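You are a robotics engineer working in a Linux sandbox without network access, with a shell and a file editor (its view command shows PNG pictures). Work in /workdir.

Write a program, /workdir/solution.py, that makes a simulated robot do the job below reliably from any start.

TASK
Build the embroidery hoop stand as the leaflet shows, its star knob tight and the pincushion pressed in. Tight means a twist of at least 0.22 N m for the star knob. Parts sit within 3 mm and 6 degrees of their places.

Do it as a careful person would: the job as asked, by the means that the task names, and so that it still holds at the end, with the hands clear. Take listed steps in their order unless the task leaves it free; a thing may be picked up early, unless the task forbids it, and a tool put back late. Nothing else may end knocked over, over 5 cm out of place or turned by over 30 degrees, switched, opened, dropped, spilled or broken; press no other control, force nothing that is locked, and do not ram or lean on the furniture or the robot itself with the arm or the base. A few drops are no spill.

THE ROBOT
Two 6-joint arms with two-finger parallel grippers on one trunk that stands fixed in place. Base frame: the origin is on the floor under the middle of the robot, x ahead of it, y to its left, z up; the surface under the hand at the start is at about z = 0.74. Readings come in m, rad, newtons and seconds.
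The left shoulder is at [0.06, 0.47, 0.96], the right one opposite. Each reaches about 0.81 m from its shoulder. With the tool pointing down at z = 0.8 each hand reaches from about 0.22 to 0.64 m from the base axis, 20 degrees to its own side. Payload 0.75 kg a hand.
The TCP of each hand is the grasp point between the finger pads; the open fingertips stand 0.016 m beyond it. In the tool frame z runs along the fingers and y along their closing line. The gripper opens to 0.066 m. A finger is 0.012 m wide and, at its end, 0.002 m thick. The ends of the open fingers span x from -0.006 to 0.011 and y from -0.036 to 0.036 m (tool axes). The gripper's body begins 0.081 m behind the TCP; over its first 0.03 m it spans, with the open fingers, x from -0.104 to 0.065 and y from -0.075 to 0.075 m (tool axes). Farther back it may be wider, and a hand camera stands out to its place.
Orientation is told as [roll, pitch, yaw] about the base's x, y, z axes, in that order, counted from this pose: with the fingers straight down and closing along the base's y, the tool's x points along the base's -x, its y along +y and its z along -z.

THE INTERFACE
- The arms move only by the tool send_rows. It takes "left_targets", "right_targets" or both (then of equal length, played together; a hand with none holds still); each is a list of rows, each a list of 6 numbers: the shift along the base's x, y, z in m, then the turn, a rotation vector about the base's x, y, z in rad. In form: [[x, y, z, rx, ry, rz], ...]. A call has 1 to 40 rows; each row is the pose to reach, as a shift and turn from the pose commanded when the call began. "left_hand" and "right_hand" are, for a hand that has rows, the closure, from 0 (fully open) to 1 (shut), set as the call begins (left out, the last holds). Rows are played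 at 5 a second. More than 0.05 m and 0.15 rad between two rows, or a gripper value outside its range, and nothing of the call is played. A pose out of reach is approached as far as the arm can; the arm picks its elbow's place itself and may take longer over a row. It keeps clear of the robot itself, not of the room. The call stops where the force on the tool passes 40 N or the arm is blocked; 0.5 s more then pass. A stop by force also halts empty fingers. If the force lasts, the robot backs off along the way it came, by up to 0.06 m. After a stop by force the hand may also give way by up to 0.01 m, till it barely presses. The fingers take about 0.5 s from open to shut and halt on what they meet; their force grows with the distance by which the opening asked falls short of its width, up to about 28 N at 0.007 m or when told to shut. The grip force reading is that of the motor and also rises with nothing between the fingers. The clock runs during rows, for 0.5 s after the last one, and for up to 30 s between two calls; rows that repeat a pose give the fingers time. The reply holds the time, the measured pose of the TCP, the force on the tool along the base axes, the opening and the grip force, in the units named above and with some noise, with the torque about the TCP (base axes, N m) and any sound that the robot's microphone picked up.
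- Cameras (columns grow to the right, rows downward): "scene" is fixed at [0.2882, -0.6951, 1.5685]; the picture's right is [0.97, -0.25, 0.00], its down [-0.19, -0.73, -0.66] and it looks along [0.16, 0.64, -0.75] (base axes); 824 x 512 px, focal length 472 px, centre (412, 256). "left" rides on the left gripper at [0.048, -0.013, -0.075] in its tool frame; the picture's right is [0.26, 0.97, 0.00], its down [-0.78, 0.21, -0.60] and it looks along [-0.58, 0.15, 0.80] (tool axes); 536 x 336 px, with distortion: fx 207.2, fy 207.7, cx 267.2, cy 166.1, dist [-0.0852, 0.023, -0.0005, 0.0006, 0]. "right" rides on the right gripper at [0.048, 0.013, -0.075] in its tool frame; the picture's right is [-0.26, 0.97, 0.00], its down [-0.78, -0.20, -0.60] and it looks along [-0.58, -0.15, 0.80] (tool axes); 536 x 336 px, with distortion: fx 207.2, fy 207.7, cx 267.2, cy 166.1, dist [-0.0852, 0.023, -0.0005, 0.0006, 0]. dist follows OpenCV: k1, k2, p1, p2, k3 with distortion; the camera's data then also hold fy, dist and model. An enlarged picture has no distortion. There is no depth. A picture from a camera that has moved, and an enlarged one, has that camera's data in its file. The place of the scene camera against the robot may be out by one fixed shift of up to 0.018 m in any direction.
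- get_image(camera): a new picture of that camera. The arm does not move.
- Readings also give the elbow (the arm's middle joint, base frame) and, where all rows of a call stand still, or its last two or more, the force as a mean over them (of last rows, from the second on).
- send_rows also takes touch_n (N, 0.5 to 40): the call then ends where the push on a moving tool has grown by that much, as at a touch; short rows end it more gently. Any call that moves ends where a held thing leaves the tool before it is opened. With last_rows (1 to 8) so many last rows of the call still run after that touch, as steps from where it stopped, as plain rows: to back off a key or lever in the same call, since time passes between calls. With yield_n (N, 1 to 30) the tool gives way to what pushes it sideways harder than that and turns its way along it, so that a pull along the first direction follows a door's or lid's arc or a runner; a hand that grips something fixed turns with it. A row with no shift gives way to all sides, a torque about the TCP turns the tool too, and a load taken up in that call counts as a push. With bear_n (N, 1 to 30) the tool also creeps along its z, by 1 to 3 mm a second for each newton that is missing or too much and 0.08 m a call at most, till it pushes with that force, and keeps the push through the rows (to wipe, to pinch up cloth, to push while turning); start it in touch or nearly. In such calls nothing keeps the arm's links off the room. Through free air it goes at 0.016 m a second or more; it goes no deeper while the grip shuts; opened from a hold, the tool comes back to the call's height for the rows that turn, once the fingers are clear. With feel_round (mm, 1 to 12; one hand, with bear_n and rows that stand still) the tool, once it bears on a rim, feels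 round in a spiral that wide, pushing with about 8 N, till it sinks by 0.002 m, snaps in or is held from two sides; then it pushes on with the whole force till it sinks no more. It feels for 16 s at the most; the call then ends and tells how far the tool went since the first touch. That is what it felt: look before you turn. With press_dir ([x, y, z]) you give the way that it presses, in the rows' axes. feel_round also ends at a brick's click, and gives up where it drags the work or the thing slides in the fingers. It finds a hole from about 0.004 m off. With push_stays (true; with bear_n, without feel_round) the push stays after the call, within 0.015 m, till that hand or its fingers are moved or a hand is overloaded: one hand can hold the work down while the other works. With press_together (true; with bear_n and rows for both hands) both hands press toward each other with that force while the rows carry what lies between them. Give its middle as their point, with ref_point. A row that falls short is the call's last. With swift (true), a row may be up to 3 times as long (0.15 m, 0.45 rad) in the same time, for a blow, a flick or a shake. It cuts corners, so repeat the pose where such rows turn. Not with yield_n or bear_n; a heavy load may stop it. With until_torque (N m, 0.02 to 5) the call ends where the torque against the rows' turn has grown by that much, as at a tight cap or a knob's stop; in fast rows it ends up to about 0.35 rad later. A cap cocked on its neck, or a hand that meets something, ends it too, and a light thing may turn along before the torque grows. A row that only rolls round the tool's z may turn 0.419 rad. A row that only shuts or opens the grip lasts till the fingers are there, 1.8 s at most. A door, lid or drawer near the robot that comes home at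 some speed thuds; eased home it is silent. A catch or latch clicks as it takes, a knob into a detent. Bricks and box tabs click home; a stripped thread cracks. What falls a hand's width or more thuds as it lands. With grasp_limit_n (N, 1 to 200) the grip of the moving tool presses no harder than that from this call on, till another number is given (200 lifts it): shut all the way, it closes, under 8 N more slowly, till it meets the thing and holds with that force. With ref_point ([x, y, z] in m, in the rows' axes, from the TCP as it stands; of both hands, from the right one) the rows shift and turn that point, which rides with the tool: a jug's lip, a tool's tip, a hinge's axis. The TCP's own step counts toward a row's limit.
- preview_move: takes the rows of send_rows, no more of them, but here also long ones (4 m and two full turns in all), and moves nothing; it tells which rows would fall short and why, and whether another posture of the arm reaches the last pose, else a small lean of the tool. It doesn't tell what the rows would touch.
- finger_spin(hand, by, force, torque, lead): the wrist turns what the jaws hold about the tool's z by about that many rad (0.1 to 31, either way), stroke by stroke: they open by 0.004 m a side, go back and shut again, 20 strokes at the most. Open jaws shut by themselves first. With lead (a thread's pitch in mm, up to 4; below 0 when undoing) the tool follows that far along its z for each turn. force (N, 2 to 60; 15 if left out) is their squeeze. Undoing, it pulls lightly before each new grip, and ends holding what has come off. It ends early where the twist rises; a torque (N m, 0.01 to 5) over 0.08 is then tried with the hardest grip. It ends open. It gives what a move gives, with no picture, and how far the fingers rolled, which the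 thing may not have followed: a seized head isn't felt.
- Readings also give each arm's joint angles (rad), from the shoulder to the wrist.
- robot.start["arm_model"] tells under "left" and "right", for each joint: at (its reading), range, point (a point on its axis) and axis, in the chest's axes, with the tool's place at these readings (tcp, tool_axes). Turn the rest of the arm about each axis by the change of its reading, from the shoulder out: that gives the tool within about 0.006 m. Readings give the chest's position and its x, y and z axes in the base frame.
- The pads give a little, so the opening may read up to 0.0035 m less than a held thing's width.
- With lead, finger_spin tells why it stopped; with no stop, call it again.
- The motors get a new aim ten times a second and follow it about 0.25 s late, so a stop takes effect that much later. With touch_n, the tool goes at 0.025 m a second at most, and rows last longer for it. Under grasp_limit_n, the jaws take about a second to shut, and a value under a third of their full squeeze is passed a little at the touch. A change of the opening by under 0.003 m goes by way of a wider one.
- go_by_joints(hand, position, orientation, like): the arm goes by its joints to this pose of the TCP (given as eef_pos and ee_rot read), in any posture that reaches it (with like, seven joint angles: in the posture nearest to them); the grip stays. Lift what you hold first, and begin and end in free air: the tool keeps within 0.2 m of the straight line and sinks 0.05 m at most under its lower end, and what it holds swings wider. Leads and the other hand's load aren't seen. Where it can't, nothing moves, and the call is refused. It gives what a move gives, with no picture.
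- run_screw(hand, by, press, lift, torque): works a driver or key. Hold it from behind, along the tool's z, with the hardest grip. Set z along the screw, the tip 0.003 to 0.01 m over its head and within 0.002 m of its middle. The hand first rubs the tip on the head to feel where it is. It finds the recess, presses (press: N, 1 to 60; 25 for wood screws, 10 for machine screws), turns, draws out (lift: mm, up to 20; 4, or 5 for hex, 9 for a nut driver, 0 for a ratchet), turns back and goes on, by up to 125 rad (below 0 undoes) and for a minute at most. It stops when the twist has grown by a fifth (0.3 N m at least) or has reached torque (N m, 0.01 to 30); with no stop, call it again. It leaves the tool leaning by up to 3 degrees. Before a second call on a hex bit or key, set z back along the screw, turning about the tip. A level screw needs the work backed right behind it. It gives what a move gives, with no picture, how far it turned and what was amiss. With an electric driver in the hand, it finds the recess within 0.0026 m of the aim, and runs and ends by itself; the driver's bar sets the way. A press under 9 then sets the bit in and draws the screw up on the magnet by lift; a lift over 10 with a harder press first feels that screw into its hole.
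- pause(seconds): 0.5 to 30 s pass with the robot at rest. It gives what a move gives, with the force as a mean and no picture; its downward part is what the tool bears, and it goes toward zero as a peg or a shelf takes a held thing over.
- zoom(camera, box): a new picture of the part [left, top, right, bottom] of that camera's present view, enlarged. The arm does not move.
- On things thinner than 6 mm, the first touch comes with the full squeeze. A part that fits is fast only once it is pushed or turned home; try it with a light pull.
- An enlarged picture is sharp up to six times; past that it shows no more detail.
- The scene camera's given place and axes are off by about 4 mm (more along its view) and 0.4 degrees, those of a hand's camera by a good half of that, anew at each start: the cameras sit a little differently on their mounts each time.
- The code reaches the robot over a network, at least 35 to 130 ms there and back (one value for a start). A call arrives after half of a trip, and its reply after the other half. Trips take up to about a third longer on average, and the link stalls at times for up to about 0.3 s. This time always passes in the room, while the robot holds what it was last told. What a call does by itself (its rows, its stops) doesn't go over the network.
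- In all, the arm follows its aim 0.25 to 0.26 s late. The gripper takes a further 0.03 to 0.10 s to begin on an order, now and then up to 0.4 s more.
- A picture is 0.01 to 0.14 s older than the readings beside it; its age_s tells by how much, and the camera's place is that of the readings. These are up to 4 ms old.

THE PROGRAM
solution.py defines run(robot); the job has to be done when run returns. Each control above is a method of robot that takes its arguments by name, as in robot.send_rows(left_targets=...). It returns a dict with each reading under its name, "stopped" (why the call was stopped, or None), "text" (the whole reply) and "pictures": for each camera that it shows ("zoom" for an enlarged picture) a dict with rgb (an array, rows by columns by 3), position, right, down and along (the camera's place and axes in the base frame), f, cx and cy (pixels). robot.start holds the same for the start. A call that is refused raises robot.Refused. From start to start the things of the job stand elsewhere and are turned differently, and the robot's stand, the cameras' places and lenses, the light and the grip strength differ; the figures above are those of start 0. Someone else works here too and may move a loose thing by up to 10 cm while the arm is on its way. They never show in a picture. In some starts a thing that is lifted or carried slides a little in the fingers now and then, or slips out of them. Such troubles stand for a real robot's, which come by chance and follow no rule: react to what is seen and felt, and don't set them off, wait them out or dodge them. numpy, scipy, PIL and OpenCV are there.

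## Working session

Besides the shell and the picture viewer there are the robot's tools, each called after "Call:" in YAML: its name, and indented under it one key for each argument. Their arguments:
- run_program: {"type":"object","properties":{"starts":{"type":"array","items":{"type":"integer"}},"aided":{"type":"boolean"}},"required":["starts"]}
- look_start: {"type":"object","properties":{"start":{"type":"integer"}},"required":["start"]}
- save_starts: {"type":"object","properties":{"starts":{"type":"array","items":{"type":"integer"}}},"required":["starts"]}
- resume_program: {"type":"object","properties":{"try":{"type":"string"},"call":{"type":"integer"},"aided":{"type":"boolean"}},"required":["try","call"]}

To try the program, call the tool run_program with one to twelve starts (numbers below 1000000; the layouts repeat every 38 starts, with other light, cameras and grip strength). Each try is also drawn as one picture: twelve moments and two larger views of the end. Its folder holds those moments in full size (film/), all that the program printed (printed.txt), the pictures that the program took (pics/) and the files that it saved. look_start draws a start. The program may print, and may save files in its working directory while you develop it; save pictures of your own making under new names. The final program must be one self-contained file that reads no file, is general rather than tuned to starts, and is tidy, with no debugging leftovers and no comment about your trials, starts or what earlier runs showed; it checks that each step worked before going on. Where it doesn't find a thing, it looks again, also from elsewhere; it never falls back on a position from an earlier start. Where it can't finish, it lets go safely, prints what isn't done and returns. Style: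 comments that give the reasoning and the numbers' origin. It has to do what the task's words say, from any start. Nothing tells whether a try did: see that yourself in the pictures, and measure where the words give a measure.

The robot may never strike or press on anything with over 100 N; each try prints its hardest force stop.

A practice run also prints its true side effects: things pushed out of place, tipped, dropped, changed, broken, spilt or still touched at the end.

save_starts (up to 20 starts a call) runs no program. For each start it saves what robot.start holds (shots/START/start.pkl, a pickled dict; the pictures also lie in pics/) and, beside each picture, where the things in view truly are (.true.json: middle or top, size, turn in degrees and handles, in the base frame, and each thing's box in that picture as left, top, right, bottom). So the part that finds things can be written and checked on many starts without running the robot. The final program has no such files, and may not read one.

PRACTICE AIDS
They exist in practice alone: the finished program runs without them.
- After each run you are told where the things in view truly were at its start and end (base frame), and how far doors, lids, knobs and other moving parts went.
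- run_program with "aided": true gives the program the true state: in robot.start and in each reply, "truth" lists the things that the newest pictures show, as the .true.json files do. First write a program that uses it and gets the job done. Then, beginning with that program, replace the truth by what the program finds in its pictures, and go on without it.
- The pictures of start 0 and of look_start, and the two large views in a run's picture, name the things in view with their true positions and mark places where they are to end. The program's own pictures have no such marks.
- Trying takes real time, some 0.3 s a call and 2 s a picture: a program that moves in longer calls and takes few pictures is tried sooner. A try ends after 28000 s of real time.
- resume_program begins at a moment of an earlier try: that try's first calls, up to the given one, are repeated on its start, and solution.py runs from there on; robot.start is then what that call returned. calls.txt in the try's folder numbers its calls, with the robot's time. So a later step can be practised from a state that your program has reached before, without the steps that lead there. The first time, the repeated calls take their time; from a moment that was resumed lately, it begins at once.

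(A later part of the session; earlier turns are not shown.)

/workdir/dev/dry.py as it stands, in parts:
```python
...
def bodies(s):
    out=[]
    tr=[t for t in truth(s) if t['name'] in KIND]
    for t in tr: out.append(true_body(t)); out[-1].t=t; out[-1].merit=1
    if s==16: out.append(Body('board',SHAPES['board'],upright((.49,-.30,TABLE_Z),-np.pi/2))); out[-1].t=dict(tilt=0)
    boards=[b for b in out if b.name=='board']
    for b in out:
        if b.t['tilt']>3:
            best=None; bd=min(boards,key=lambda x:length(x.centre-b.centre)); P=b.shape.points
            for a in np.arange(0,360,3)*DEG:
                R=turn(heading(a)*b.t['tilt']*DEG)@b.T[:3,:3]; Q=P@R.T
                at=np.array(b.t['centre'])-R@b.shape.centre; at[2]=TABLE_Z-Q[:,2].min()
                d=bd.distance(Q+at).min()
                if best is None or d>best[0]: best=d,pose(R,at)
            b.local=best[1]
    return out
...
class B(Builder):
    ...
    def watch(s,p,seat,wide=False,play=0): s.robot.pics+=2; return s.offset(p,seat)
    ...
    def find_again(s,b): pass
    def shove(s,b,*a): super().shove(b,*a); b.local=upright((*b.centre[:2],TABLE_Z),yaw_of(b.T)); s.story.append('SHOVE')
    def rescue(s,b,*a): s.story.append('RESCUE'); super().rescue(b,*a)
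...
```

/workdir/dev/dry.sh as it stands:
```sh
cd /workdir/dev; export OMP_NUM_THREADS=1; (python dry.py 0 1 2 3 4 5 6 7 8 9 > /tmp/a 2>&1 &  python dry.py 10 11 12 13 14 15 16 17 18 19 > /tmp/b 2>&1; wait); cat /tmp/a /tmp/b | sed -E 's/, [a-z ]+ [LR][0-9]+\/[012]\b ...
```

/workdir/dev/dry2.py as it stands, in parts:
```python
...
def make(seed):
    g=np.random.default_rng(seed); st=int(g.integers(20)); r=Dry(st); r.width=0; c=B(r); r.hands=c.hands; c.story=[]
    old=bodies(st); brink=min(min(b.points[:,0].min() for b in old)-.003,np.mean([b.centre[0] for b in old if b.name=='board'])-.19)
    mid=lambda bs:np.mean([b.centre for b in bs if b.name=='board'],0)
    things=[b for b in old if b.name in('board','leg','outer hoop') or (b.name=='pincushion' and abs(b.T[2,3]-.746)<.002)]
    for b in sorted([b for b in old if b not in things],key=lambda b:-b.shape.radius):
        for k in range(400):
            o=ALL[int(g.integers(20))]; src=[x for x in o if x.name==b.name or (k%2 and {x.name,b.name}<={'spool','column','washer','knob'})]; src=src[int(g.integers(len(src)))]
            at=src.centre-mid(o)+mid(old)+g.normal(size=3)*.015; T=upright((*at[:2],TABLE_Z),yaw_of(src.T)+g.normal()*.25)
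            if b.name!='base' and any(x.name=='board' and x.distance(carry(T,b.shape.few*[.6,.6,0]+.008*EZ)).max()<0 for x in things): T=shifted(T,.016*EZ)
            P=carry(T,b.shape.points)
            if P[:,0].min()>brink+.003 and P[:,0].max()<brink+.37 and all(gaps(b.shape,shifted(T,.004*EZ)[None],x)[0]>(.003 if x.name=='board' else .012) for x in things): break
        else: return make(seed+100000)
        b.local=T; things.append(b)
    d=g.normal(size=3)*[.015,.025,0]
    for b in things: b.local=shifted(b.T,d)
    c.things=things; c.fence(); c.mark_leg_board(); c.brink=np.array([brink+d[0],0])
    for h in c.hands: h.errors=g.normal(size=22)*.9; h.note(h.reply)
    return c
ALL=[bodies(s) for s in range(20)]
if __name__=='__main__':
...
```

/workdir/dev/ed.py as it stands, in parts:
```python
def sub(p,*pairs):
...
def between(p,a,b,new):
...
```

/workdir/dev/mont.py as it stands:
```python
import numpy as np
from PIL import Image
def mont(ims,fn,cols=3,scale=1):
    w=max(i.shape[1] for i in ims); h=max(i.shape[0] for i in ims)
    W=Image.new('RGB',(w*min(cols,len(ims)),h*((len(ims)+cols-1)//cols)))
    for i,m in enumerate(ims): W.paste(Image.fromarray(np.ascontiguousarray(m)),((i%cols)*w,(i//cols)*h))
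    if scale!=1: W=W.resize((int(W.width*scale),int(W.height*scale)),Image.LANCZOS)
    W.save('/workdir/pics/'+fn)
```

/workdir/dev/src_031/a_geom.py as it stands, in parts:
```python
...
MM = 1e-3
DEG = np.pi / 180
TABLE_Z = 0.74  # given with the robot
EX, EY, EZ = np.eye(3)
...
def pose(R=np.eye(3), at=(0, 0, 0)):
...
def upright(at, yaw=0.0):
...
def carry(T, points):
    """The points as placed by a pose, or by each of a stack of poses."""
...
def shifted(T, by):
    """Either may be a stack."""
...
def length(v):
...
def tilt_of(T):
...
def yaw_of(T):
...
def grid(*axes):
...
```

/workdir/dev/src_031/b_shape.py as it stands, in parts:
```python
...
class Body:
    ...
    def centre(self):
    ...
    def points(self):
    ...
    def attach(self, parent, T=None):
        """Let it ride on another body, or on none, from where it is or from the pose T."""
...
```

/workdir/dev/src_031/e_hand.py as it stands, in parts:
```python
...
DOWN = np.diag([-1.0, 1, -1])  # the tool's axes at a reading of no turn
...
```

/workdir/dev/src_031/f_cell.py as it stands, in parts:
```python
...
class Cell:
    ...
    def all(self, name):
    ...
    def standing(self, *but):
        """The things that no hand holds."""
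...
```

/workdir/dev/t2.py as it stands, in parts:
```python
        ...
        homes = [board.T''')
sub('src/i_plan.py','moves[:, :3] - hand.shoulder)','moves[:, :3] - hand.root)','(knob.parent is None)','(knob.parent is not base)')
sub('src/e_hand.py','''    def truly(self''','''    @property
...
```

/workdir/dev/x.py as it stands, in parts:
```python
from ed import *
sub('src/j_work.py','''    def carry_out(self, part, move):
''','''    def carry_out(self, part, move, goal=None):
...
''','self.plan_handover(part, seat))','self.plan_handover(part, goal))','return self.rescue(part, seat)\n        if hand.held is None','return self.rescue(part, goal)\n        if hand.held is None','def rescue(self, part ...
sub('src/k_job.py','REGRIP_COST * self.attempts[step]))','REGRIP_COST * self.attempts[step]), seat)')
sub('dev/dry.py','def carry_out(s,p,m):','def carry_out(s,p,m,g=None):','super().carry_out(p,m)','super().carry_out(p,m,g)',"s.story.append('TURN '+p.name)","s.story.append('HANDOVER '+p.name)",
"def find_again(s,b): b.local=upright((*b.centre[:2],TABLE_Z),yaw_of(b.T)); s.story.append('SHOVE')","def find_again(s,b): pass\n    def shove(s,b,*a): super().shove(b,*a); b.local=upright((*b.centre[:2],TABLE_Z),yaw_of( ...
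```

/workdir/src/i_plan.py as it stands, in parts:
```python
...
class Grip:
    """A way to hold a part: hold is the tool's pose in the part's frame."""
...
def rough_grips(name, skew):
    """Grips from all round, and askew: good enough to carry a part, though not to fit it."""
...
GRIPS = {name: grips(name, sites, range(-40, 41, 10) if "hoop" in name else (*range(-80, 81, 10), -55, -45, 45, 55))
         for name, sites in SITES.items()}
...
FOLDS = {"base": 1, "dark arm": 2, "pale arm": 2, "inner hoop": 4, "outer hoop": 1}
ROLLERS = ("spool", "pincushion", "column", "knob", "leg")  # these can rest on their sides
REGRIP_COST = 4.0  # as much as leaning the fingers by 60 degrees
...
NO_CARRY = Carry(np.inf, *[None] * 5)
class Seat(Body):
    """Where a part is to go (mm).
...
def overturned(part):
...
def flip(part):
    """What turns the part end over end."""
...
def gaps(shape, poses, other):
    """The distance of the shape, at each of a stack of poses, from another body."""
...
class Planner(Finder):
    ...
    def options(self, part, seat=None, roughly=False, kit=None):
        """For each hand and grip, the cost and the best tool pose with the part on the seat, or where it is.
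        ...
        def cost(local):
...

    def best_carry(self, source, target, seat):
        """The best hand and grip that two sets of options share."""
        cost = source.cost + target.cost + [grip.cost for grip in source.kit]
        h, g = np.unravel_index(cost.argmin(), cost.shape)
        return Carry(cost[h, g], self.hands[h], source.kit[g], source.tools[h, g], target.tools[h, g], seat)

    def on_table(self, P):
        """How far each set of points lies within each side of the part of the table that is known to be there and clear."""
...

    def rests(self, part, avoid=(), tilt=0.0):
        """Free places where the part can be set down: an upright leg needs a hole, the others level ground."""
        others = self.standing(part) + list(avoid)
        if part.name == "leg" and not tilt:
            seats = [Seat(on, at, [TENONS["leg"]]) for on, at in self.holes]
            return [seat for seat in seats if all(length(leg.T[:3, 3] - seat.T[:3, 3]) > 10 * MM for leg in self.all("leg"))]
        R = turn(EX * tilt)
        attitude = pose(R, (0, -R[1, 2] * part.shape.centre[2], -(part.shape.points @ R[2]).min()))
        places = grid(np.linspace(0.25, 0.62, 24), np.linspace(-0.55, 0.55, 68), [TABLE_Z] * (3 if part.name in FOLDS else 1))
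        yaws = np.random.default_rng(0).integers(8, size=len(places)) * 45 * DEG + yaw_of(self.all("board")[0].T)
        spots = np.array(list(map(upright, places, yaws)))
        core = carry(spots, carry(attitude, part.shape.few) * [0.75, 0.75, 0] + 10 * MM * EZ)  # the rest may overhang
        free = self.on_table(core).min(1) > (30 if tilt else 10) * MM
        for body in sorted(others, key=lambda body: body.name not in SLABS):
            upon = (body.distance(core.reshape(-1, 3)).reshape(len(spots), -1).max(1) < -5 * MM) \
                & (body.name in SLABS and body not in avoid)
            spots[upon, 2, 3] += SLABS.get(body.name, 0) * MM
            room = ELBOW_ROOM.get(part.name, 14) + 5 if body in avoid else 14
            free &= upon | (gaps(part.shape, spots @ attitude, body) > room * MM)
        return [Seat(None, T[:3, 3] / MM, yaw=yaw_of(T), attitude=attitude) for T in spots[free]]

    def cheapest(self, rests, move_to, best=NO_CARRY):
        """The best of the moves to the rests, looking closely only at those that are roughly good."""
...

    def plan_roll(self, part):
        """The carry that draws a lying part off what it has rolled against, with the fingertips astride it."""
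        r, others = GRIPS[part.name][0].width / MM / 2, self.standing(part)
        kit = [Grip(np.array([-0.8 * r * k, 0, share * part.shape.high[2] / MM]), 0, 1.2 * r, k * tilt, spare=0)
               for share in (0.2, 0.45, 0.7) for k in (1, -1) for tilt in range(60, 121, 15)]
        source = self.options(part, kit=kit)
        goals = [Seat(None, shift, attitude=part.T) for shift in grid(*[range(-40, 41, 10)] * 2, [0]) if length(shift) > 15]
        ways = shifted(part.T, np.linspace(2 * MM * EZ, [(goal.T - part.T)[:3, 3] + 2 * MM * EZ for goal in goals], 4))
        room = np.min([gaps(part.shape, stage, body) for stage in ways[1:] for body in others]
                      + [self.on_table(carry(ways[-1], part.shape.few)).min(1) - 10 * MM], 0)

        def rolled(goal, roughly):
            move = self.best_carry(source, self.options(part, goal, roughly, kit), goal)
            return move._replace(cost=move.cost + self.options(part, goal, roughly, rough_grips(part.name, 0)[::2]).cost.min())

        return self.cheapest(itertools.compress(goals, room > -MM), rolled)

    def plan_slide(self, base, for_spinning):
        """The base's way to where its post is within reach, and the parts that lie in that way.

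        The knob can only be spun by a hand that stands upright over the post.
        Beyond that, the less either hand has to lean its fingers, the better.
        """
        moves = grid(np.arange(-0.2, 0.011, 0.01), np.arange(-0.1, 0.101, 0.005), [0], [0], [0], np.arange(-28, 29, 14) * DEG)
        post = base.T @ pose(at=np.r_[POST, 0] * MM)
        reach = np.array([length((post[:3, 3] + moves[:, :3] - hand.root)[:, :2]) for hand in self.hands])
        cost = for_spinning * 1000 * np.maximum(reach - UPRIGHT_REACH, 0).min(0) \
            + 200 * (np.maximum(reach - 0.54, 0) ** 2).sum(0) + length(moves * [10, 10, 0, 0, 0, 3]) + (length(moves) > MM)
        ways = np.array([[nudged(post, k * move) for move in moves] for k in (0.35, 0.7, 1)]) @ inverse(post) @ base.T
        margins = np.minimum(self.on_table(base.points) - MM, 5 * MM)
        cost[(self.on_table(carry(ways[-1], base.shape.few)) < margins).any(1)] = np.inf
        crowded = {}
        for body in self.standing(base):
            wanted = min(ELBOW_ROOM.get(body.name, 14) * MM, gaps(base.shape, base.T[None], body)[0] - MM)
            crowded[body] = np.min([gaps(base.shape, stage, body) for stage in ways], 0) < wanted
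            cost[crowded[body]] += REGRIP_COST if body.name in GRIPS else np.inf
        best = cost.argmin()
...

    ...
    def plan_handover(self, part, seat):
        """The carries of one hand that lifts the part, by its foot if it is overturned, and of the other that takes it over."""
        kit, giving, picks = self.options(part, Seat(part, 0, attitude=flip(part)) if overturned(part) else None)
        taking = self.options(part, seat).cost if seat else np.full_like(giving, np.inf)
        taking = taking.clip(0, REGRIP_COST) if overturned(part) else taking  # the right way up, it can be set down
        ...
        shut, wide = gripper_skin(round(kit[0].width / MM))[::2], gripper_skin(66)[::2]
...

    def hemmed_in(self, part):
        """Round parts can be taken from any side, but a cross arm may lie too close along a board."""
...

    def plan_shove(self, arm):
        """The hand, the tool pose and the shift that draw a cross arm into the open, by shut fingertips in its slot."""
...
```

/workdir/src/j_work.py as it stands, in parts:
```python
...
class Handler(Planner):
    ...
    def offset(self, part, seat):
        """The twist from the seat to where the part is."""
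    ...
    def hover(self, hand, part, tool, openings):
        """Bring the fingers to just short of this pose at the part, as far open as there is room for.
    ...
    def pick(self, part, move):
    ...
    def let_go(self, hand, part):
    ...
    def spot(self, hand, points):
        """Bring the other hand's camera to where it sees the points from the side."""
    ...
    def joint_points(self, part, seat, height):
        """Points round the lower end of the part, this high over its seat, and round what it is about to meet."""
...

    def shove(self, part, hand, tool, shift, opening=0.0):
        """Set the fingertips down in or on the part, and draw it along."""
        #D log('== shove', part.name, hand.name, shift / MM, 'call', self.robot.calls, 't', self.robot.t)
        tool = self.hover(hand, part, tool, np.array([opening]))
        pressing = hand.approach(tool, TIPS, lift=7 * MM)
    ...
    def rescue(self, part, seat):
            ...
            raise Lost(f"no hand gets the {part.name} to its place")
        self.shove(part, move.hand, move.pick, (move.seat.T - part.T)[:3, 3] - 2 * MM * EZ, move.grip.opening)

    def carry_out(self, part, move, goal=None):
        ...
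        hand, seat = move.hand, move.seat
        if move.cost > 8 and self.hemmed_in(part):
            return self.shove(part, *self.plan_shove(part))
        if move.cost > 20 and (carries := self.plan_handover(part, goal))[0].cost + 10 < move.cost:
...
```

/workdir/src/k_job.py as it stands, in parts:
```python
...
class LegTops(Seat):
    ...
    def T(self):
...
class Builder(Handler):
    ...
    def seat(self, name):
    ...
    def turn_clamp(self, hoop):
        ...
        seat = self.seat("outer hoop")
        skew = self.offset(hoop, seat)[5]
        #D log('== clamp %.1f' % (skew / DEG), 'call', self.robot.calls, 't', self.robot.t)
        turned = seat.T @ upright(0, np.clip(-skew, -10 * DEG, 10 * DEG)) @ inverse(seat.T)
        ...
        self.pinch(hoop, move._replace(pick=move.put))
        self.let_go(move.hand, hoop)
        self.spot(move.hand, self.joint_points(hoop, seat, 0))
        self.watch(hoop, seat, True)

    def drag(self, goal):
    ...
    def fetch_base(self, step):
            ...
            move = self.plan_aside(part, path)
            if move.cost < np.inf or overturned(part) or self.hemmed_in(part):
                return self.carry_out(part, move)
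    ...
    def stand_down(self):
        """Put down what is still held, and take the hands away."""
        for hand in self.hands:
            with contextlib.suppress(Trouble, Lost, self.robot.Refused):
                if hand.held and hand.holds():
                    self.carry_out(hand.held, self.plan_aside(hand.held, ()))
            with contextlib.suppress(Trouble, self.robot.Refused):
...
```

Call:
run_program:
  starts: [20,21,22,23,24,25,26,27]
  aided: true

```text
start 20: the program ran to its end; ended at 1294 s after 692 calls; force stops 0; side effects: none; picture: runs/033_start20/film.png
truly, at the start (base frame, m): hoop stand base middle [0.467, -0.025, 0.785], turned -97.0 degrees; round column middle [0.358, -0.482, 0.758], turned -173.0 degrees; dark cross arm middle [0.39, 0.265, 0.763], turned -91.0 degrees; pale cross arm middle [0.327, 0.266, 0.763], turned -91.0 degrees; thick washer middle [0.32, 0.062, 0.743], turned -34.0 degrees; rose cotton spool middle [0.571, -0.166, 0.753], turned -179.0 degrees; lugged inner hoop middle [0.517, 0.262, 0.764], turned -91.0 degrees; dark outer hoop middle [0.576, -0.389, 0.762], turned -73.0 degrees; hoop leg middle [0.418, -0.227, 0.791], turned -91.0 degrees; hoop leg middle [0.417, -0.287, 0.791], turned -91.0 degrees; hoop leg middle [0.416, -0.347, 0.791], turned -91.0 degrees; hoop leg middle [0.414, -0.407, 0.791], turned -91.0 degrees; star knob middle [0.327, -0.387, 0.767], turned -65.0 degrees; pincushion middle [0.298, -0.489, 0.761], turned -92.0 degrees; leg parts board middle [0.476, -0.318, 0.755], turned -91.0 degrees; hoop parts board middle [0.455, 0.263, 0.748], turned -91.0 degrees
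truly, at the end (base frame, m): hoop stand base middle [0.409, -0.07, 0.785], turned -87.0 degrees; round column middle [0.406, -0.036, 0.782], turned 169.0 degrees; dark cross arm middle [0.407, -0.035, 0.807], turned -88.0 degrees; pale cross arm middle [0.407, -0.035, 0.807], turned -178.0 degrees; thick washer middle [0.407, -0.035, 0.817], turned -95.0 degrees; rose cotton spool middle [0.456, -0.149, 0.784], turned -114.0 degrees; lugged inner hoop middle [0.407, -0.034, 0.892], turned 2.0 degrees; dark outer hoop middle [0.402, -0.035, 0.894], turned 93.0 degrees; hoop leg middle [0.405, 0.025, 0.849], turned 64.0 degrees; hoop leg middle [0.466, -0.033, 0.849], turned 78.0 degrees; hoop leg middle [0.347, -0.037, 0.849], turned -93.0 degrees; hoop leg middle [0.409, -0.094, 0.849], turned 77.0 degrees; star knob middle [0.407, -0.035, 0.83], turned 96.0 degrees; pincushion middle [0.376, -0.154, 0.776], turned -16.0 degrees; leg parts board middle [0.476, -0.318, 0.755], turned -91.0 degrees; hoop parts board middle [0.455, 0.263, 0.748], turned -91.0 degrees
The knob withstands 0.32 N m.

start 21: the program ran to its end; ended at 1231 s after 659 calls; force stops 0; side effects: none; picture: runs/033_start21/film.png
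truly, at the start (base frame, m): hoop stand base middle [0.543, 0.063, 0.785], turned -22.0 degrees; round column middle [0.35, -0.089, 0.758], turned -130.0 degrees; dark cross arm middle [0.498, 0.336, 0.763], turned -97.0 degrees; pale cross arm middle [0.436, 0.343, 0.763], turned -97.0 degrees; thick washer middle [0.388, -0.289, 0.759], turned -105.0 degrees; rose cotton spool middle [0.367, 0.042, 0.76], turned 18.0 degrees; lugged inner hoop middle [0.643, 0.32, 0.764], turned 93.0 degrees; dark outer hoop middle [0.583, -0.189, 0.763], turned -138.0 degrees; hoop leg middle [0.461, -0.099, 0.791], turned -88.0 degrees; hoop leg middle [0.463, -0.159, 0.791], turned -88.0 degrees; hoop leg middle [0.466, -0.219, 0.791], turned -88.0 degrees; hoop leg middle [0.468, -0.279, 0.791], turned -88.0 degrees; star knob middle [0.415, -0.182, 0.767], turned -70.0 degrees; pincushion middle [0.528, -0.352, 0.761], turned 173.0 degrees; leg parts board middle [0.525, -0.187, 0.755], turned -88.0 degrees
truly, at the end (base frame, m): hoop stand base middle [0.502, 0.089, 0.785], turned 6.0 degrees; round column middle [0.467, 0.085, 0.782], turned -79.0 degrees; dark cross arm middle [0.467, 0.085, 0.807], turned -175.0 degrees; pale cross arm middle [0.467, 0.085, 0.807], turned 95.0 degrees; rose cotton spool middle [0.579, 0.139, 0.784], turned 7.0 degrees; lugged inner hoop middle [0.466, 0.086, 0.892], turned 95.0 degrees; dark outer hoop middle [0.466, 0.08, 0.894], turned -177.0 degrees; hoop leg middle [0.462, 0.145, 0.849], turned -174.0 degrees; hoop leg middle [0.472, 0.025, 0.849], turned 37.0 degrees; hoop leg middle [0.527, 0.091, 0.849], turned -37.0 degrees; hoop leg middle [0.408, 0.08, 0.849], turned 44.0 degrees; star knob middle [0.467, 0.085, 0.83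], turned -82.0 degrees; pincushion middle [0.587, 0.06, 0.776], turned 34.0 degrees
The knob withstands 0.35 N m.

start 22: the program ran to its end; ended at 1196 s after 634 calls; force stops 0; side effects: none; picture: runs/033_start22/film.png
truly, at the start (base frame, m): hoop stand base middle [0.515, -0.06, 0.785], turned -97.0 degrees; round column middle [0.461, -0.513, 0.758], turned 79.0 degrees; dark cross arm middle [0.412, 0.22, 0.763], turned -93.0 degrees; pale cross arm middle [0.349, 0.223, 0.763], turned -93.0 degrees; thick washer middle [0.402, -0.517, 0.743], turned -63.0 degrees; rose cotton spool middle [0.324, -0.259, 0.76], turned -39.0 degrees; lugged inner hoop middle [0.558, 0.23, 0.764], turned -83.0 degrees; dark outer hoop middle [0.554, -0.349, 0.763], turned -140.0 degrees; hoop leg middle [0.435, -0.255, 0.791], turned -90.0 degrees; hoop leg middle [0.435, -0.315, 0.791], turned -90.0 degrees; hoop leg middle [0.435, -0.375, 0.791], turned -90.0 degrees; hoop leg middle [0.435, -0.435, 0.791], turned -90.0 degrees; star knob middle [0.375, -0.138, 0.751], turned -90.0 degrees; pincushion middle [0.326, -0.199, 0.761], turned -164.0 degrees; hoop parts board middle [0.476, 0.217, 0.748], turned -93.0 degrees; leg parts board middle [0.495, -0.345, 0.755], turned -90.0 degrees
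truly, at the end (base frame, m): hoop stand base middle [0.41, -0.062, 0.785], turned -67.0 degrees; round column middle [0.395, -0.03, 0.782], turned 105.0 degrees; dark cross arm middle [0.396, -0.03, 0.807], turned -68.0 degrees; pale cross arm middle [0.396, -0.03, 0.807], turned 23.0 degrees; thick washer middle [0.396, -0.03, 0.817], turned 65.0 degrees; rose cotton spool middle [0.48, -0.121, 0.784], turned 47.0 degrees; lugged inner hoop middle [0.396, -0.029, 0.892], turned -68.0 degrees; dark outer hoop middle [0.392, -0.031, 0.894], turned 115.0 degrees; hoop leg middle [0.341, -0.053, 0.849], turned -10.0 degrees; hoop leg middle [0.419, -0.086, 0.849], turned 102.0 degrees; hoop leg middle [0.373, 0.025, 0.849], turned -144.0 degrees; hoop leg middle [0.451, -0.007, 0.849], turned -158.0 degrees; star knob middle [0.396, -0.03, 0.83], turned -171.0 degrees; pincushion middle [0.407, -0.153, 0.776], turned 88.0 degrees; leg parts board middle [0.495, -0.345, 0.755], turned -90.0 degrees; hoop parts board middle [0.476, 0.217, 0.748], turned -93.0 degrees
The knob withstands 0.31 N m.

start 23: the program ran to its end; ended at 1187 s after 641 calls; force stops 0; side effects: none; picture: runs/033_start23/film.png
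truly, at the start (base frame, m): hoop stand base middle [0.586, 0.132, 0.785], turned 73.0 degrees; round column middle [0.428, -0.047, 0.774], turned -90.0 degrees; dark cross arm middle [0.483, 0.407, 0.763], turned -90.0 degrees; pale cross arm middle [0.42, 0.407, 0.763], turned -90.0 degrees; thick washer middle [0.419, 0.132, 0.743], turned -74.0 degrees; rose cotton spool middle [0.377, -0.007, 0.76], turned -82.0 degrees; lugged inner hoop middle [0.624, 0.448, 0.764], turned 22.0 degrees; dark outer hoop middle [0.607, -0.142, 0.763], turned -140.0 degrees; hoop leg middle [0.488, -0.047, 0.791], turned -90.0 degrees; hoop leg middle [0.488, -0.107, 0.791], turned -90.0 degrees; hoop leg middle [0.488, -0.167, 0.791], turned -90.0 degrees; hoop leg middle [0.488, -0.227, 0.791], turned -90.0 degrees; star knob middle [0.384, -0.208, 0.754], turned -92.0 degrees; pincushion middle [0.603, -0.137, 0.768], turned -90.0 degrees; hoop parts board middle [0.548, 0.407, 0.748], turned -90.0 degrees; leg parts board middle [0.548, -0.137, 0.755], turned -90.0 degrees
truly, at the end (base frame, m): hoop stand base middle [0.434, 0.132, 0.785], turned 87.0 degrees; round column middle [0.432, 0.098, 0.782], turned -152.0 degrees; dark cross arm middle [0.432, 0.097, 0.807], turned -94.0 degrees; pale cross arm middle [0.432, 0.098, 0.807], turned 177.0 degrees; thick washer middle [0.433, 0.097, 0.817], turned 3.0 degrees; rose cotton spool middle [0.397, 0.216, 0.784], turned 10.0 degrees; lugged inner hoop middle [0.432, 0.098, 0.892], turned -4.0 degrees; dark outer hoop middle [0.436, 0.097, 0.894], turned -93.0 degrees; hoop leg middle [0.436, 0.158, 0.849], turned 164.0 degrees; hoop leg middle [0.428, 0.037, 0.849], turned -17.0 degrees; hoop leg middle [0.372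, 0.101, 0.849], turned -107.0 degrees; hoop leg middle [0.492, 0.094, 0.849], turned -107.0 degrees; star knob middle [0.432, 0.098, 0.83], turned 59.0 degrees; pincushion middle [0.476, 0.213, 0.776], turned 73.0 degrees; hoop parts board middle [0.548, 0.407, 0.748], turned -90.0 degrees
The knob withstands 0.31 N m.

start 24: the program ran to its end; ended at 1392 s after 725 calls; force stops 0; side effects: none; picture: runs/033_start24/film.png
truly, at the start (base frame, m): hoop stand base middle [0.49, 0.061, 0.785], turned -14.0 degrees; round column middle [0.498, -0.375, 0.758], turned -66.0 degrees; dark cross arm middle [0.463, 0.364, 0.763], turned -87.0 degrees; pale cross arm middle [0.4, 0.361, 0.763], turned -87.0 degrees; thick washer middle [0.431, -0.081, 0.759], turned -53.0 degrees; rose cotton spool middle [0.358, -0.297, 0.753], turned -89.0 degrees; lugged inner hoop middle [0.607, 0.421, 0.764], turned 179.0 degrees; dark outer hoop middle [0.604, -0.199, 0.763], turned -140.0 degrees; hoop leg middle [0.485, -0.105, 0.791], turned -90.0 degrees; hoop leg middle [0.485, -0.165, 0.791], turned -90.0 degrees; hoop leg middle [0.485, -0.225, 0.791], turned -90.0 degrees; hoop leg middle [0.485, -0.285, 0.791], turned -90.0 degrees; star knob middle [0.365, -0.198, 0.751], turned 94.0 degrees; pincushion middle [0.694, 0.138, 0.761], turned -56.0 degrees; hoop parts board middle [0.528, 0.367, 0.748], turned -87.0 degrees; leg parts board middle [0.545, -0.195, 0.755], turned -90.0 degrees
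truly, at the end (base frame, m): hoop stand base middle [0.459, 0.051, 0.785], turned -6.0 degrees; dark cross arm middle [0.424, 0.055, 0.807], turned -6.0 degrees; pale cross arm middle [0.424, 0.055, 0.807], turned -96.0 degrees; rose cotton spool middle [0.544, 0.084, 0.784], turned -84.0 degrees; lugged inner hoop middle [0.424, 0.056, 0.892], turned 174.0 degrees; dark outer hoop middle [0.424, 0.05, 0.894], turned 174.0 degrees; hoop leg middle [0.431, 0.115, 0.849], turned -19.0 degrees; hoop leg middle [0.483, 0.049, 0.849], turned -3.0 degrees; hoop leg middle [0.364, 0.062, 0.849], turned 54.0 degrees; hoop leg middle [0.417, -0.005, 0.849], turned -97.0 degrees; star knob middle [0.424, 0.055, 0.83], turned 69.0 degrees; pincushion middle [0.536, 0.005, 0.776], turned -60.0 degrees; hoop parts board middle [0.528, 0.367, 0.748], turned -87.0 degrees
The knob withstands 0.45 N m.

start 25: the program ran to its end; ended at 322 s after 172 calls; force stops 0; side effects: none; picture: runs/033_start25/film.png
truly, at the start (base frame, m): hoop stand base middle [0.498, 0.027, 0.785], turned -91.0 degrees; round column middle [0.371, 0.019, 0.758], turned 31.0 degrees; dark cross arm middle [0.63, 0.062, 0.747], turned 78.0 degrees; pale cross arm middle [0.346, 0.32, 0.763], turned -95.0 degrees; thick washer middle [0.319, -0.121, 0.743], turned 13.0 degrees; rose cotton spool middle [0.43, -0.233, 0.776], turned -144.0 degrees; lugged inner hoop middle [0.486, 0.364, 0.764], turned -26.0 degrees; dark outer hoop middle [0.595, -0.322, 0.763], turned 8.0 degrees; hoop leg middle [0.471, -0.145, 0.791], turned -91.0 degrees; hoop leg middle [0.469, -0.205, 0.791], turned -91.0 degrees; hoop leg middle [0.468, -0.265, 0.791], turned -91.0 degrees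; hoop leg middle [0.467, -0.325, 0.791], turned -91.0 degrees; star knob middle [0.419, -0.422, 0.751], turned -60.0 degrees; pincushion middle [0.318, -0.357, 0.761], turned 90.0 degrees; leg parts board middle [0.529, -0.236, 0.755], turned -91.0 degrees; hoop parts board middle [0.474, 0.309, 0.748], turned -95.0 degrees
truly, at the end (base frame, m): hoop stand base middle [0.379, 0.022, 0.785], turned -89.0 degrees; round column middle [0.379, 0.057, 0.782], turned 143.0 degrees; dark cross arm middle [0.63, 0.062, 0.747], turned 78.0 degrees; pale cross arm middle [0.346, 0.32, 0.763], turned -95.0 degrees; thick washer middle [0.319, -0.121, 0.743], turned 13.0 degrees; rose cotton spool middle [0.422, -0.059, 0.784], turned -136.0 degrees; lugged inner hoop middle [0.486, 0.364, 0.764], turned -26.0 degrees; dark outer hoop middle [0.595, -0.322, 0.763], turned 8.0 degrees; hoop leg middle [0.471, -0.145, 0.791], turned -91.0 degrees; hoop leg middle [0.469, -0.205, 0.791], turned -91.0 degrees; hoop leg middle [0.468, -0.265, 0.791], turned -91.0 degrees; hoop leg middle [0.467, -0.325, 0.791], turned -91.0 degrees; star knob middle [0.419, -0.422, 0.751], turned -60.0 degrees; pincushion middle [0.343, -0.061, 0.776], turned 50.0 degrees; hoop parts board middle [0.474, 0.309, 0.748], turned -95.0 degrees; leg parts board middle [0.529, -0.236, 0.755], turned -91.0 degrees

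start 26: the program ran to its end; ended at 1189 s after 616 calls; force stops 0; side effects: none; picture: runs/033_start26/film.png
truly, at the start (base frame, m): hoop stand base middle [0.523, -0.076, 0.785], turned -87.0 degrees; round column middle [0.319, -0.032, 0.758], turned -85.0 degrees; dark cross arm middle [0.411, 0.194, 0.763], turned -88.0 degrees; pale cross arm middle [0.335, 0.203, 0.763], turned -110.0 degrees; thick washer middle [0.313, -0.49, 0.743], turned -127.0 degrees; rose cotton spool middle [0.327, -0.215, 0.76], turned 100.0 degrees; lugged inner hoop middle [0.552, 0.158, 0.764], turned 85.0 degrees; dark outer hoop middle [0.555, -0.343, 0.763], turned -140.0 degrees; hoop leg middle [0.437, -0.248, 0.791], turned -90.0 degrees; hoop leg middle [0.437, -0.308, 0.791], turned -90.0 degrees; hoop leg middle [0.436, -0.368, 0.791], turned -90.0 degrees; hoop leg middle [0.436, -0.428, 0.791], turned -90.0 degrees; star knob middle [0.392, -0.177, 0.751], turned -166.0 degrees; pincushion middle [0.654, -0.151, 0.761], turned -151.0 degrees; hoop parts board middle [0.476, 0.196, 0.748], turned -88.0 degrees; leg parts board middle [0.497, -0.338, 0.755], turned -90.0 degrees
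truly, at the end (base frame, m): hoop stand base middle [0.427, -0.084, 0.785], turned -86.0 degrees; round column middle [0.425, -0.049, 0.782], turned -40.0 degrees; dark cross arm middle [0.425, -0.049, 0.807], turned 93.0 degrees; pale cross arm middle [0.425, -0.049, 0.807], turned 3.0 degrees; rose cotton spool middle [0.475, -0.162, 0.784], turned -75.0 degrees; lugged inner hoop middle [0.424, -0.048, 0.892], turned 93.0 degrees; dark outer hoop middle [0.419, -0.048, 0.894], turned 95.0 degrees; hoop leg middle [0.484, -0.045, 0.849], turned 77.0 degrees; hoop leg middle [0.427, -0.109, 0.849], turned -55.0 degrees; hoop leg middle [0.365, -0.052, 0.849], turned 48.0 degrees; hoop leg middle [0.421, 0.011, 0.849], turned -102.0 degrees; star knob middle [0.425, -0.049, 0.83], turned -65.0 degrees; pincushion middle [0.395, -0.168, 0.776], turned 134.0 degrees
The knob withstands 0.30 N m.

start 27: the program ran to its end; ended at 1190 s after 620 calls; force stops 0; side effects: none; picture: runs/033_start27/film.png
truly, at the start (base frame, m): hoop stand base middle [0.505, -0.02, 0.785], turned -90.0 degrees; round column middle [0.316, -0.459, 0.758], turned 173.0 degrees; dark cross arm middle [0.371, 0.291, 0.763], turned 69.0 degrees; pale cross arm middle [0.399, -0.001, 0.747], turned -91.0 degrees; thick washer middle [0.309, -0.349, 0.743], turned -107.0 degrees; rose cotton spool middle [0.338, -0.267, 0.776], turned 158.0 degrees; lugged inner hoop middle [0.581, 0.251, 0.764], turned -88.0 degrees; dark outer hoop middle [0.537, -0.3, 0.763], turned -142.0 degrees; hoop leg middle [0.422, -0.202, 0.791], turned -92.0 degrees; hoop leg middle [0.42, -0.262, 0.791], turned -92.0 degrees; hoop leg middle [0.418, -0.322, 0.791], turned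 -92.0 degrees; hoop leg middle [0.416, -0.382, 0.791], turned -92.0 degrees; star knob middle [0.457, -0.471, 0.751], turned -72.0 degrees; pincushion middle [0.534, -0.296, 0.768], turned -92.0 degrees; hoop parts board middle [0.519, 0.248, 0.748], turned -88.0 degrees; leg parts board middle [0.479, -0.294, 0.755], turned -92.0 degrees
truly, at the end (base frame, m): hoop stand base middle [0.38, -0.025, 0.785], turned -87.0 degrees; round column middle [0.379, 0.01, 0.782], turned 129.0 degrees; dark cross arm middle [0.378, 0.01, 0.807], turned -89.0 degrees; pale cross arm middle [0.379, 0.01, 0.807], turned 1.0 degrees; thick washer middle [0.379, 0.009, 0.817], turned 127.0 degrees; rose cotton spool middle [0.426, -0.104, 0.784], turned -62.0 degrees; lugged inner hoop middle [0.378, 0.01, 0.892], turned -89.0 degrees; dark outer hoop middle [0.372, 0.01, 0.894], turned 93.0 degrees; hoop leg middle [0.379, -0.051, 0.849], turned 47.0 degrees; hoop leg middle [0.319, 0.009, 0.849], turned 46.0 degrees; hoop leg middle [0.438, 0.011, 0.849], turned -127.0 degrees; hoop leg middle [0.377, 0.069, 0.849], turned -103.0 degrees; star knob middle [0.379, 0.01, 0.83], turned -152.0 degrees; pincushion middle [0.346, -0.109, 0.776], turned -18.0 degrees; leg parts board middle [0.479, -0.294, 0.755], turned -92.0 degrees; gold hemmed napkin middle [0.645, -0.624, 0.742], its own corners [[0.588, -0.558, 0.741], [0.586, -0.564, 0.742], [0.591, -0.563, 0.743], [0.592, -0.561, 0.743]], 27% lying open
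The knob withstands 0.35 N m.
```

```bash
cd /workdir; python dev/d.py 033 20 21 22 23 24 25 26 27; grep -h "== clamp" runs/033*/log.txt | cut -c1-16 | tr '\n' ' '
```

```text
=== 20
   truth .571 -.166 .753 90: L1 551 -175 753 .724 90 |
   truth .589 -.337 .763 0: L2 568 -347 763 .886 .319 | L3 567 -347 763 .836 .371 |
BUILT
VERDICT 13 colum 1.5; dark .2; pale .2; washe .2; spool 1. yaw 0 tilt 180; inner 1.1; outer .5; leg 1.; leg 1.5; leg 1.2; leg 1.6; knob .2; pincu .7
=== 21
BUILT
VERDICT 13 colum .4; dark .4; pale .4; washe .9; spool .4; inner 1.4; outer 1.8 yaw -3 tilt 0; leg 1.1; leg 1.6; leg .6; leg 1.; knob .4; pincu .6
=== 22
BUILT
VERDICT 13 colum 1.3; dark .4; pale .4; washe .4; spool .7; inner .8; outer 1.2 yaw 2 tilt 0; leg .2; leg 1.3; leg .5; leg .9; knob .4; pincu .7
=== 23
   truth .384 -.208 .754 30: L1 371 -205 754 .678 28 |
BUILT
VERDICT 13 colum 1.; dark .2; pale 1.; washe .8; spool .7; inner 1.; outer 1.7; leg 1.2; leg 1.; leg .8; leg .1; knob 1.; pincu 1.1
=== 24
   truth .358 -.297 .753 90: L1 350 -300 752 .593 90 |
TROUBLE the base is not where it was t 224
   truth .463 .13 .785 0: L2 452 126 788 .729 .22 | L3 453 127 786 .716 .371 |
BUILT
VERDICT 13 colum .4; dark .4; pale .4; washe 1.1; spool 1. yaw 0 tilt 180; inner 1.4; outer .9; leg .9; leg 1.1; leg 1.2; leg .9; knob .4; pincu .7
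=== 25
GAVE UP Lost 'no hand gets at the dark arm' 'dark arm'
=== 26
BUILT
VERDICT 13 colum .4; dark .4; pale .4; washe .4; spool 1.; inner 1.2; outer 1.5; leg .4; leg 1.7; leg 1.3; leg .7; knob .4; pincu .5
=== 27
BUILT
VERDICT 13 colum .8; dark .2 yaw -2 tilt 0; pale .8 yaw -2 tilt 0; washe 1.3; spool .7; inner .2 yaw -2 tilt 0; outer .8; leg 2; leg 2; leg 2; leg 2; knob .8; pincu .4
== clamp 8.8 cal == clamp 0.4 cal == clamp 0.2 cal == clamp 9.0 cal == clamp 1.5 cal == clamp -0.3 ca == clamp -0.4 ca == clamp 8.6 cal == clamp 0.6 cal == clamp -0.3 ca 
```

```bash
cd /workdir/dev; cat > /tmp/e.py <<'E'
from ed import *
between('src/i_plan.py','    def hemmed_in(',None,'''    def plan_shove(self, part):
        """The carry that draws a flat part into the open or within reach, by shut fingertips in its eye."""
        if part.name not in EYES or part.parent or abs(part.T[2, 2]) < 0.7 or self.any_way_up(part).cost.min() < 4:
            return NO_CARRY
        eye, floor, yaw = carry(part.T, EYES[part.name] * MM * EZ), part.points[:, 2].min(), yaw_of(part.T)
        height = part.shape.high[2] / MM - EYES[part.name] if overturned(part) else EYES[part.name]
        start = Seat(None, eye / MM - height * EZ, yaw=yaw)
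        # The tips go in deepest along a slot's long side.
        pokes = [Grip((height - 1.5) * EZ, 90 * (part.name == "pale arm") + skew, 0, tilt, min(abs(skew) / 10, 3) + (tilt / 21) ** 2, spare=0)
                 for skew in (range(-80, 81, 20) if part.name in FOLDS else [0]) for tilt in range(-30, 71, 10)]
        source = self.options(part, start, kit=pokes)
        shifts = grid(*[np.arange(-100, 101, 5) * MM] * 2, [0])
        level = upright((*eye[:2], floor), yaw)
        room = self.room_to_slide(part, level, shifts)
        reach = np.min([length((eye + shifts - hand.root)[:, :2]) for hand in self.hands], 0)
        lack = 200 * np.maximum(22 * MM - room, 0) + 60 * np.maximum(reach - 0.6, 0) + 20 * length(shifts)
        goals = {Seat(None, shifts[i] / MM, attitude=level): lack[i] for i in lack.argsort()[:80]}

        def shoved(goal, roughly):
            move = self.best_carry(source, self.options(part, goal, roughly, pokes), goal)
            onward = self.options(part, goal, roughly).cost + [grip.cost for grip in GRIPS[part.name]]
            return move._replace(cost=move.cost + goals[goal] + onward.min(), put=shifted(move.pick, (goal.T - start.T)[:3, 3]))

        return self.cheapest(goals, shoved)

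''')
sub('src/i_plan.py','''        kit, giving, picks = self.options(part, Seat(part, 0, attitude=flip(part)) if overturned(part) else None)
''','''        kit, giving, picks = self.any_way_up(part)
''','''    def best_carry(''','''    def any_way_up(self, part):
        """The options for taking a part, by its foot if it is overturned."""
        return self.options(part, Seat(part, 0, attitude=flip(part)) if overturned(part) else None)

    def best_carry(''',
'''ROLLERS = (''','''EYES = {"dark arm": 3.5, "pale arm": 10.5, "washer": 3}  # flat parts with a hole in the middle, and half way up that
ROLLERS = (''',
'''    def rests(self, part''','''    def room_to_slide(self, part, T, shifts):
        """How much room there is round the part after each shift from T; none at all if something is in the way."""
        near = [body for body in self.standing(part) if body.points[:, 2].max() > part.points[:, 2].min() + 3 * MM
                and gaps(part.shape, T[None], body)[0] < length(shifts).max() + 25 * MM]
        ways = shifted(T, np.linspace(0 * shifts, shifts, 5) + 2 * MM * EZ)
        room = np.array([np.min([gaps(part.shape, stage, body) for body in near]
                                + [self.on_table(carry(stage, part.shape.centre[None])).min(1) - 10 * MM], 0) for stage in ways])
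        return np.where((room > np.minimum(room[0], 0) - MM).all(0), room[-1], -np.inf)

    def rests(self, part''')
between('src/i_plan.py','    def plan_roll(','    def plan_slide(','''    def plan_roll(self, part):
        """The carry that draws a lying part off what it has rolled against, with the fingertips astride it."""
        r = GRIPS[part.name][0].width / MM / 2
        kit = [Grip(np.array([-0.8 * r * k, 0, share * part.shape.high[2] / MM]), 0, 1.2 * r, k * tilt, spare=0)
               for share in (0.2, 0.45, 0.7) for k in (1, -1) for tilt in range(60, 121, 15)]
        source, shifts = self.options(part, kit=kit), grid(*[np.arange(-40, 41, 10) * MM] * 2, [0])
        shifts = shifts[(self.room_to_slide(part, part.T, shifts) > -MM) & (length(shifts) > 15 * MM)]

        def rolled(goal, roughly):
            move = self.best_carry(source, self.options(part, goal, roughly, kit), goal)
            onward = self.options(part, goal, roughly, rough_grips(part.name, 0)[::2]).cost
            return move._replace(cost=move.cost + onward.min(), put=shifted(move.pick, (goal.T - part.T)[:3, 3] - 2 * MM * EZ))

        return self.cheapest([Seat(None, shift / MM, attitude=part.T) for shift in shifts], rolled)

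''')
sub('src/j_work.py','''    def shove(self, part, hand, tool, shift, opening=0.0):
        """Set the fingertips down in or on the part, and draw it along."""
''','''    def shove(self, part, move):
        """Set the fingertips down in or on the part, and draw it along."""
        hand, opening, shift = move.hand, move.grip.opening, (move.put - move.pick)[:3, 3]
''','tool = self.hover(hand, part, tool, np.array([opening]))','tool = self.hover(hand, part, move.pick, np.array([opening]))',
"hand.name, shift / MM, 'call'","hand.name, shift / MM, 'tilt %.0f' % (tilt_of(move.pick @ pose(DOWN)) / DEG), 'call'",
'self.shove(part, move.hand, move.pick, (move.seat.T - part.T)[:3, 3] - 2 * MM * EZ, move.grip.opening)','self.shove(part, move)',
'''        if move.cost > 8 and self.hemmed_in(part):
            return self.shove(part, *self.plan_shove(part))''','''        if move.cost > 8 and (shoving := self.plan_shove(part)).cost < np.inf:
            return self.shove(part, shoving)''')
sub('src/k_job.py','self.hemmed_in(part)','self.plan_shove(part).cost < np.inf',
'''        skew = self.offset(hoop, seat)[5]
''','''        for hand in self.hands:
            self.spot(hand, carry(hoop.T, grid([-10, 10], [-96], [3, 12]) * MM))
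        skew = self.watch(hoop, seat, True)[5]
''','''        self.let_go(move.hand, hoop)
        self.spot(move.hand, self.joint_points(hoop, seat, 0))
        self.watch(hoop, seat, True)
''','''        self.let_go(move.hand, hoop)
        hoop.attach(seat.parent, turned @ hoop.T)
''')
sub('dev/dry.py',"super().shove(b,*a); b.local=upright((*b.centre[:2],TABLE_Z),yaw_of(b.T)); s.story.append('SHOVE')","super().shove(b,*a); m=a[0]; b.local=m.seat.T; s.story.append('SHOVE %s%.0f %s'%(m.hand.name[0],tilt_of(m.pick@pose(DOWN))/DEG,((m.put-m.pick)[:3,3]/MM).round()))")
E
PYTHONPATH=. python /tmp/e.py; grep -n "hemmed_in\|plan_shove" *.py | cut -c1-150; grep -n "carry spool" -A12 ../runs/033_start20/log.txt | grep "^[0-9]*-v" | cut -c1-30;  grep -n "carry spool" -A12 ../runs/033_start21/log.txt | grep "^[0-9]*-v" | cut -c1-30; cat v.py; grep -n "def truth" -A8 top.py common.py
```

```text
201-v4   glance spool [ 70.38 
206-v5   watch WIDE off [-1.94
208-v6   watch  off [-0.07 -0.
211-v7   watch  off [-0.38 -0.
184-v3   glance spool [85.59 8
189-v4   watch WIDE off [ 1.41
191-v5   watch  off [-1.34  0.
194-v6   watch  off [-0.57  0.
import sys,numpy as np
from PIL import Image
from mont import mont
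ims=[]
for a in sys.argv[1:]:
    if '_' in a: run=a
    else: ims.append(np.array(Image.open(f'/workdir/runs/{run}/v{int(a):03d}.jpg')))
mont(ims,'a.png',1 if ims[0].shape[1]>600 else 2)
top.py:3:def truth(s):
top.py-4-    d={}
top.py-5-    out=[]
top.py-6-    for cam in ('scene','left','right'):
top.py-7-        for t in json.load(open(f'/workdir/shots/{s}/pics/000_{cam}.true.json'))['things']:
top.py-8-            k=(t['name'],tuple(t['centre']))
top.py-9-            if k not in d: d[k]=t; out.append(t)
top.py-10-    return out
top.py-11-if __name__=='__main__':
```

Call:
save_starts:
  starts: [20,21,22,23,24,25,26,27]

```text
shots/20: start.pkl, pics/000_scene.true.json, pics/000_right.true.json, pics/000_left.true.json
shots/21: start.pkl, pics/000_scene.true.json, pics/000_right.true.json, pics/000_left.true.json
shots/22: start.pkl, pics/000_scene.true.json, pics/000_right.true.json, pics/000_left.true.json
shots/23: start.pkl, pics/000_scene.true.json, pics/000_right.true.json, pics/000_left.true.json
shots/24: start.pkl, pics/000_scene.true.json, pics/000_right.true.json, pics/000_left.true.json
shots/25: start.pkl, pics/000_scene.true.json, pics/000_right.true.json, pics/000_left.true.json
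shots/26: start.pkl, pics/000_scene.true.json, pics/000_right.true.json, pics/000_left.true.json
shots/27: start.pkl, pics/000_scene.true.json, pics/000_right.true.json, pics/000_left.true.json
```

```bash
cd /workdir/dev; export OMP_NUM_THREADS=1; sed -i "s/        if b.t\['tilt'\]>3:/        if b.t['tilt']>3 and boards:/" dry.py; (python dry.py 25 1 20 22 > /tmp/a 2>&1 & python dry2.py 29 -v 2>&1 | tail -1 > /tmp/b; python dry.py 23 24 26 27 >> /tmp/b 2>&1; wait); cat /tmp/a /tmp/b | sed -E 's/, [a-z ]+ [LR][0-9]+\/[012]\b//g; s/calls [0-9]+ pics [0-9]+//; s/slide [^,]*,//g' | cut -c1-250; cd ..; python dev/v.py 033_start20 6 033_start21 5
```

```text
25 t=703  cpu 14:  column* L0/1,  dark a L80/inf, SHOVE l40 [-100.   20.    0.], spin 0.0, spin 0.0, spin 0.0
1 t=734  cpu 19:   column R45/4, pale a L80/inf, SHOVE l0 [-10.   0.   0.], spin 0.0, spin 0.0, spin 0.0
20 t=725  cpu 10:  spin 0.2, spin 0.2, spin 0.2
22 t=724  cpu 12:  knob* R0/1,  spin 0.2, spin 0.2, spin 0.2
29 t=808 cpu 19:  pale a* L0/2,  knob* L10/1,  washer L80/inf, SHOVE r30 [-100.   20.    0.], spin 0.0, spin 0.0, spin 0.0
23 t=728  cpu 15:  washer* L0/2,  pincus* R20/5, spin 0.0, spin 0.0, spin 0.0, leg R45/3
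24 t=713  cpu 11:  spool* R40/7, pincus L40/5, spin 0.2, spin 0.2, spin 0.2, leg L45/3
26 t=737  cpu 12:  knob* R0/1,  spin 0.2, spin 0.2, spin 0.2
27 t=706  cpu 13:  pale a* L10/4,  spin 0.2, spin 0.2, spin 0.2
```

View /workdir/pics/a.png

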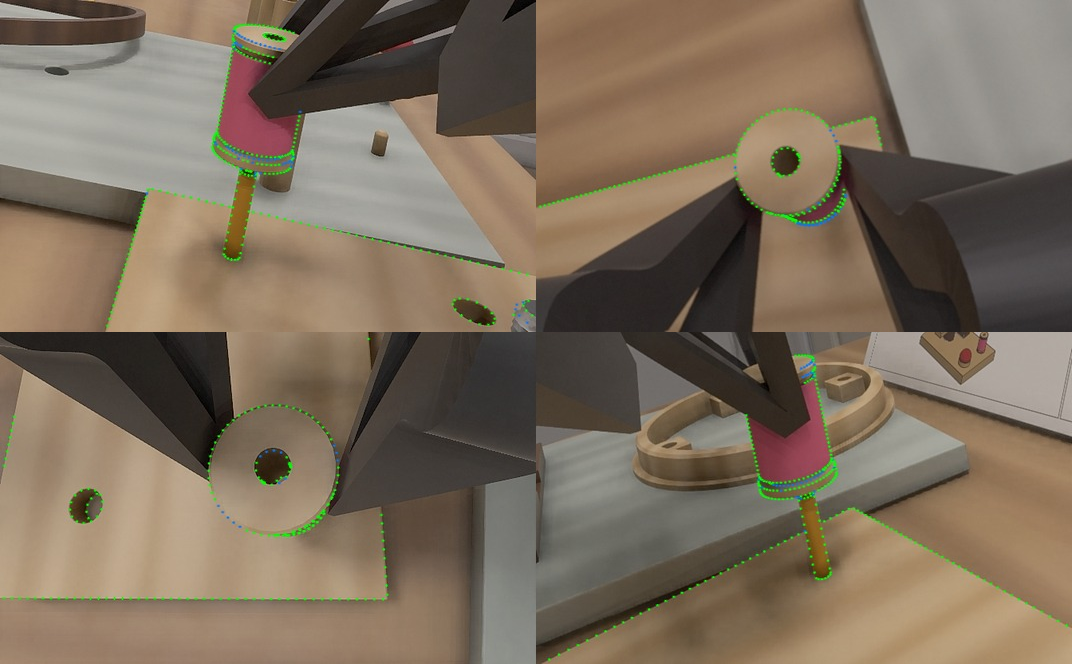

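```bash
cd /workdir/dev; cat > /tmp/e.py <<'E'
from ed import *
sub('src/i_plan.py','''        room = np.array([np.min([gaps(part.shape, stage, body) for body in near]
                                + [self.on_table(carry(stage, part.shape.centre[None])).min(1) - 10 * MM], 0) for stage in ways])
''','''        inside = self.on_table(carry(ways, part.shape.centre[None])).min(2) - 30 * MM * (part.name in ROLLERS)
        room = np.min([[gaps(part.shape, stage, body) for stage in ways] for body in near] + [inside], 0)
''')
sub('dev/dry2.py','st=int(g.integers(20))','st=GOOD[int(g.integers(len(GOOD)))]','o=ALL[int(g.integers(20))]','o=ALL[int(g.integers(len(ALL)))]',
'ALL=[bodies(s) for s in range(20)]',"GOOD=[s for s in range(28) if len(bodies(s))==16]; ALL=[bodies(s) for s in GOOD]",
"        for k in range(400):\n","        wild=g.random()<.3 and b.name not in('base','inner hoop')\n        for k in range(400):\n",
"            if b.name!='base' and any(","            if wild: T=upright((brink+g.uniform(.02,.37),mid(old)[1]+g.uniform(-.46,.46),TABLE_Z),g.uniform(0,7))\n            if b.name!='base' and any(")
E
PYTHONPATH=. python /tmp/e.py; export OMP_NUM_THREADS=1; grep -h "== shove" ../runs/02*/log.txt | head -3; (timeout 500 python dry2.py $(seq 100 127) > /tmp/a 2>&1 & timeout 500 python dry2.py $(seq 128 155) > /tmp/b 2>&1; wait); cat /tmp/a /tmp/b | wc -l;  cat /tmp/a /tmp/b | grep -E "LOST|EXC|RESCUE|HANDOVER|SHOVE|Error" | sed -E 's/[a-z ]+\*? [LR][0-9]+\/[0-9], //g' | cut -c1-220
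```

```text
== shove pale arm left [  9.45 -19.29  -7.57] call 440 t 929.0
== shove pale arm left [-9.31  0.04 -0.14] call 184 t 354.8
== shove pale arm left [-16.59  -4.92  -8.18] call 245 t 448.5
59
122 t=87 cpu 6:pincus L80/inf, RESCUE, LOST no hand gets the pincushion to its place
141 t=220 cpu 4: pale a L80/inf, EXC rray(points) @ T[..., :3, :3].swapaxes(-1, -2) + (T[:, None, :3, 3] if T.ndim > 2 else T[:3, 3])
ValueError: operands could not be broadcast together with shapes (5,1681,1,3) (5,1,3,4) 
144 t=305 cpu 6: knob L80/inf, RESCUE, LOST no hand gets the knob to its place
146 t=799 cpu 19: pale a L80/inf, HANDOVER pale arm,outer * R0/6
149 t=330 cpu 8:knob L80/inf, RESCUE, LOST no hand gets the knob to its place
154 t=262 cpu 4: knob L80/inf, RESCUE, LOST no hand gets the knob to its place
```

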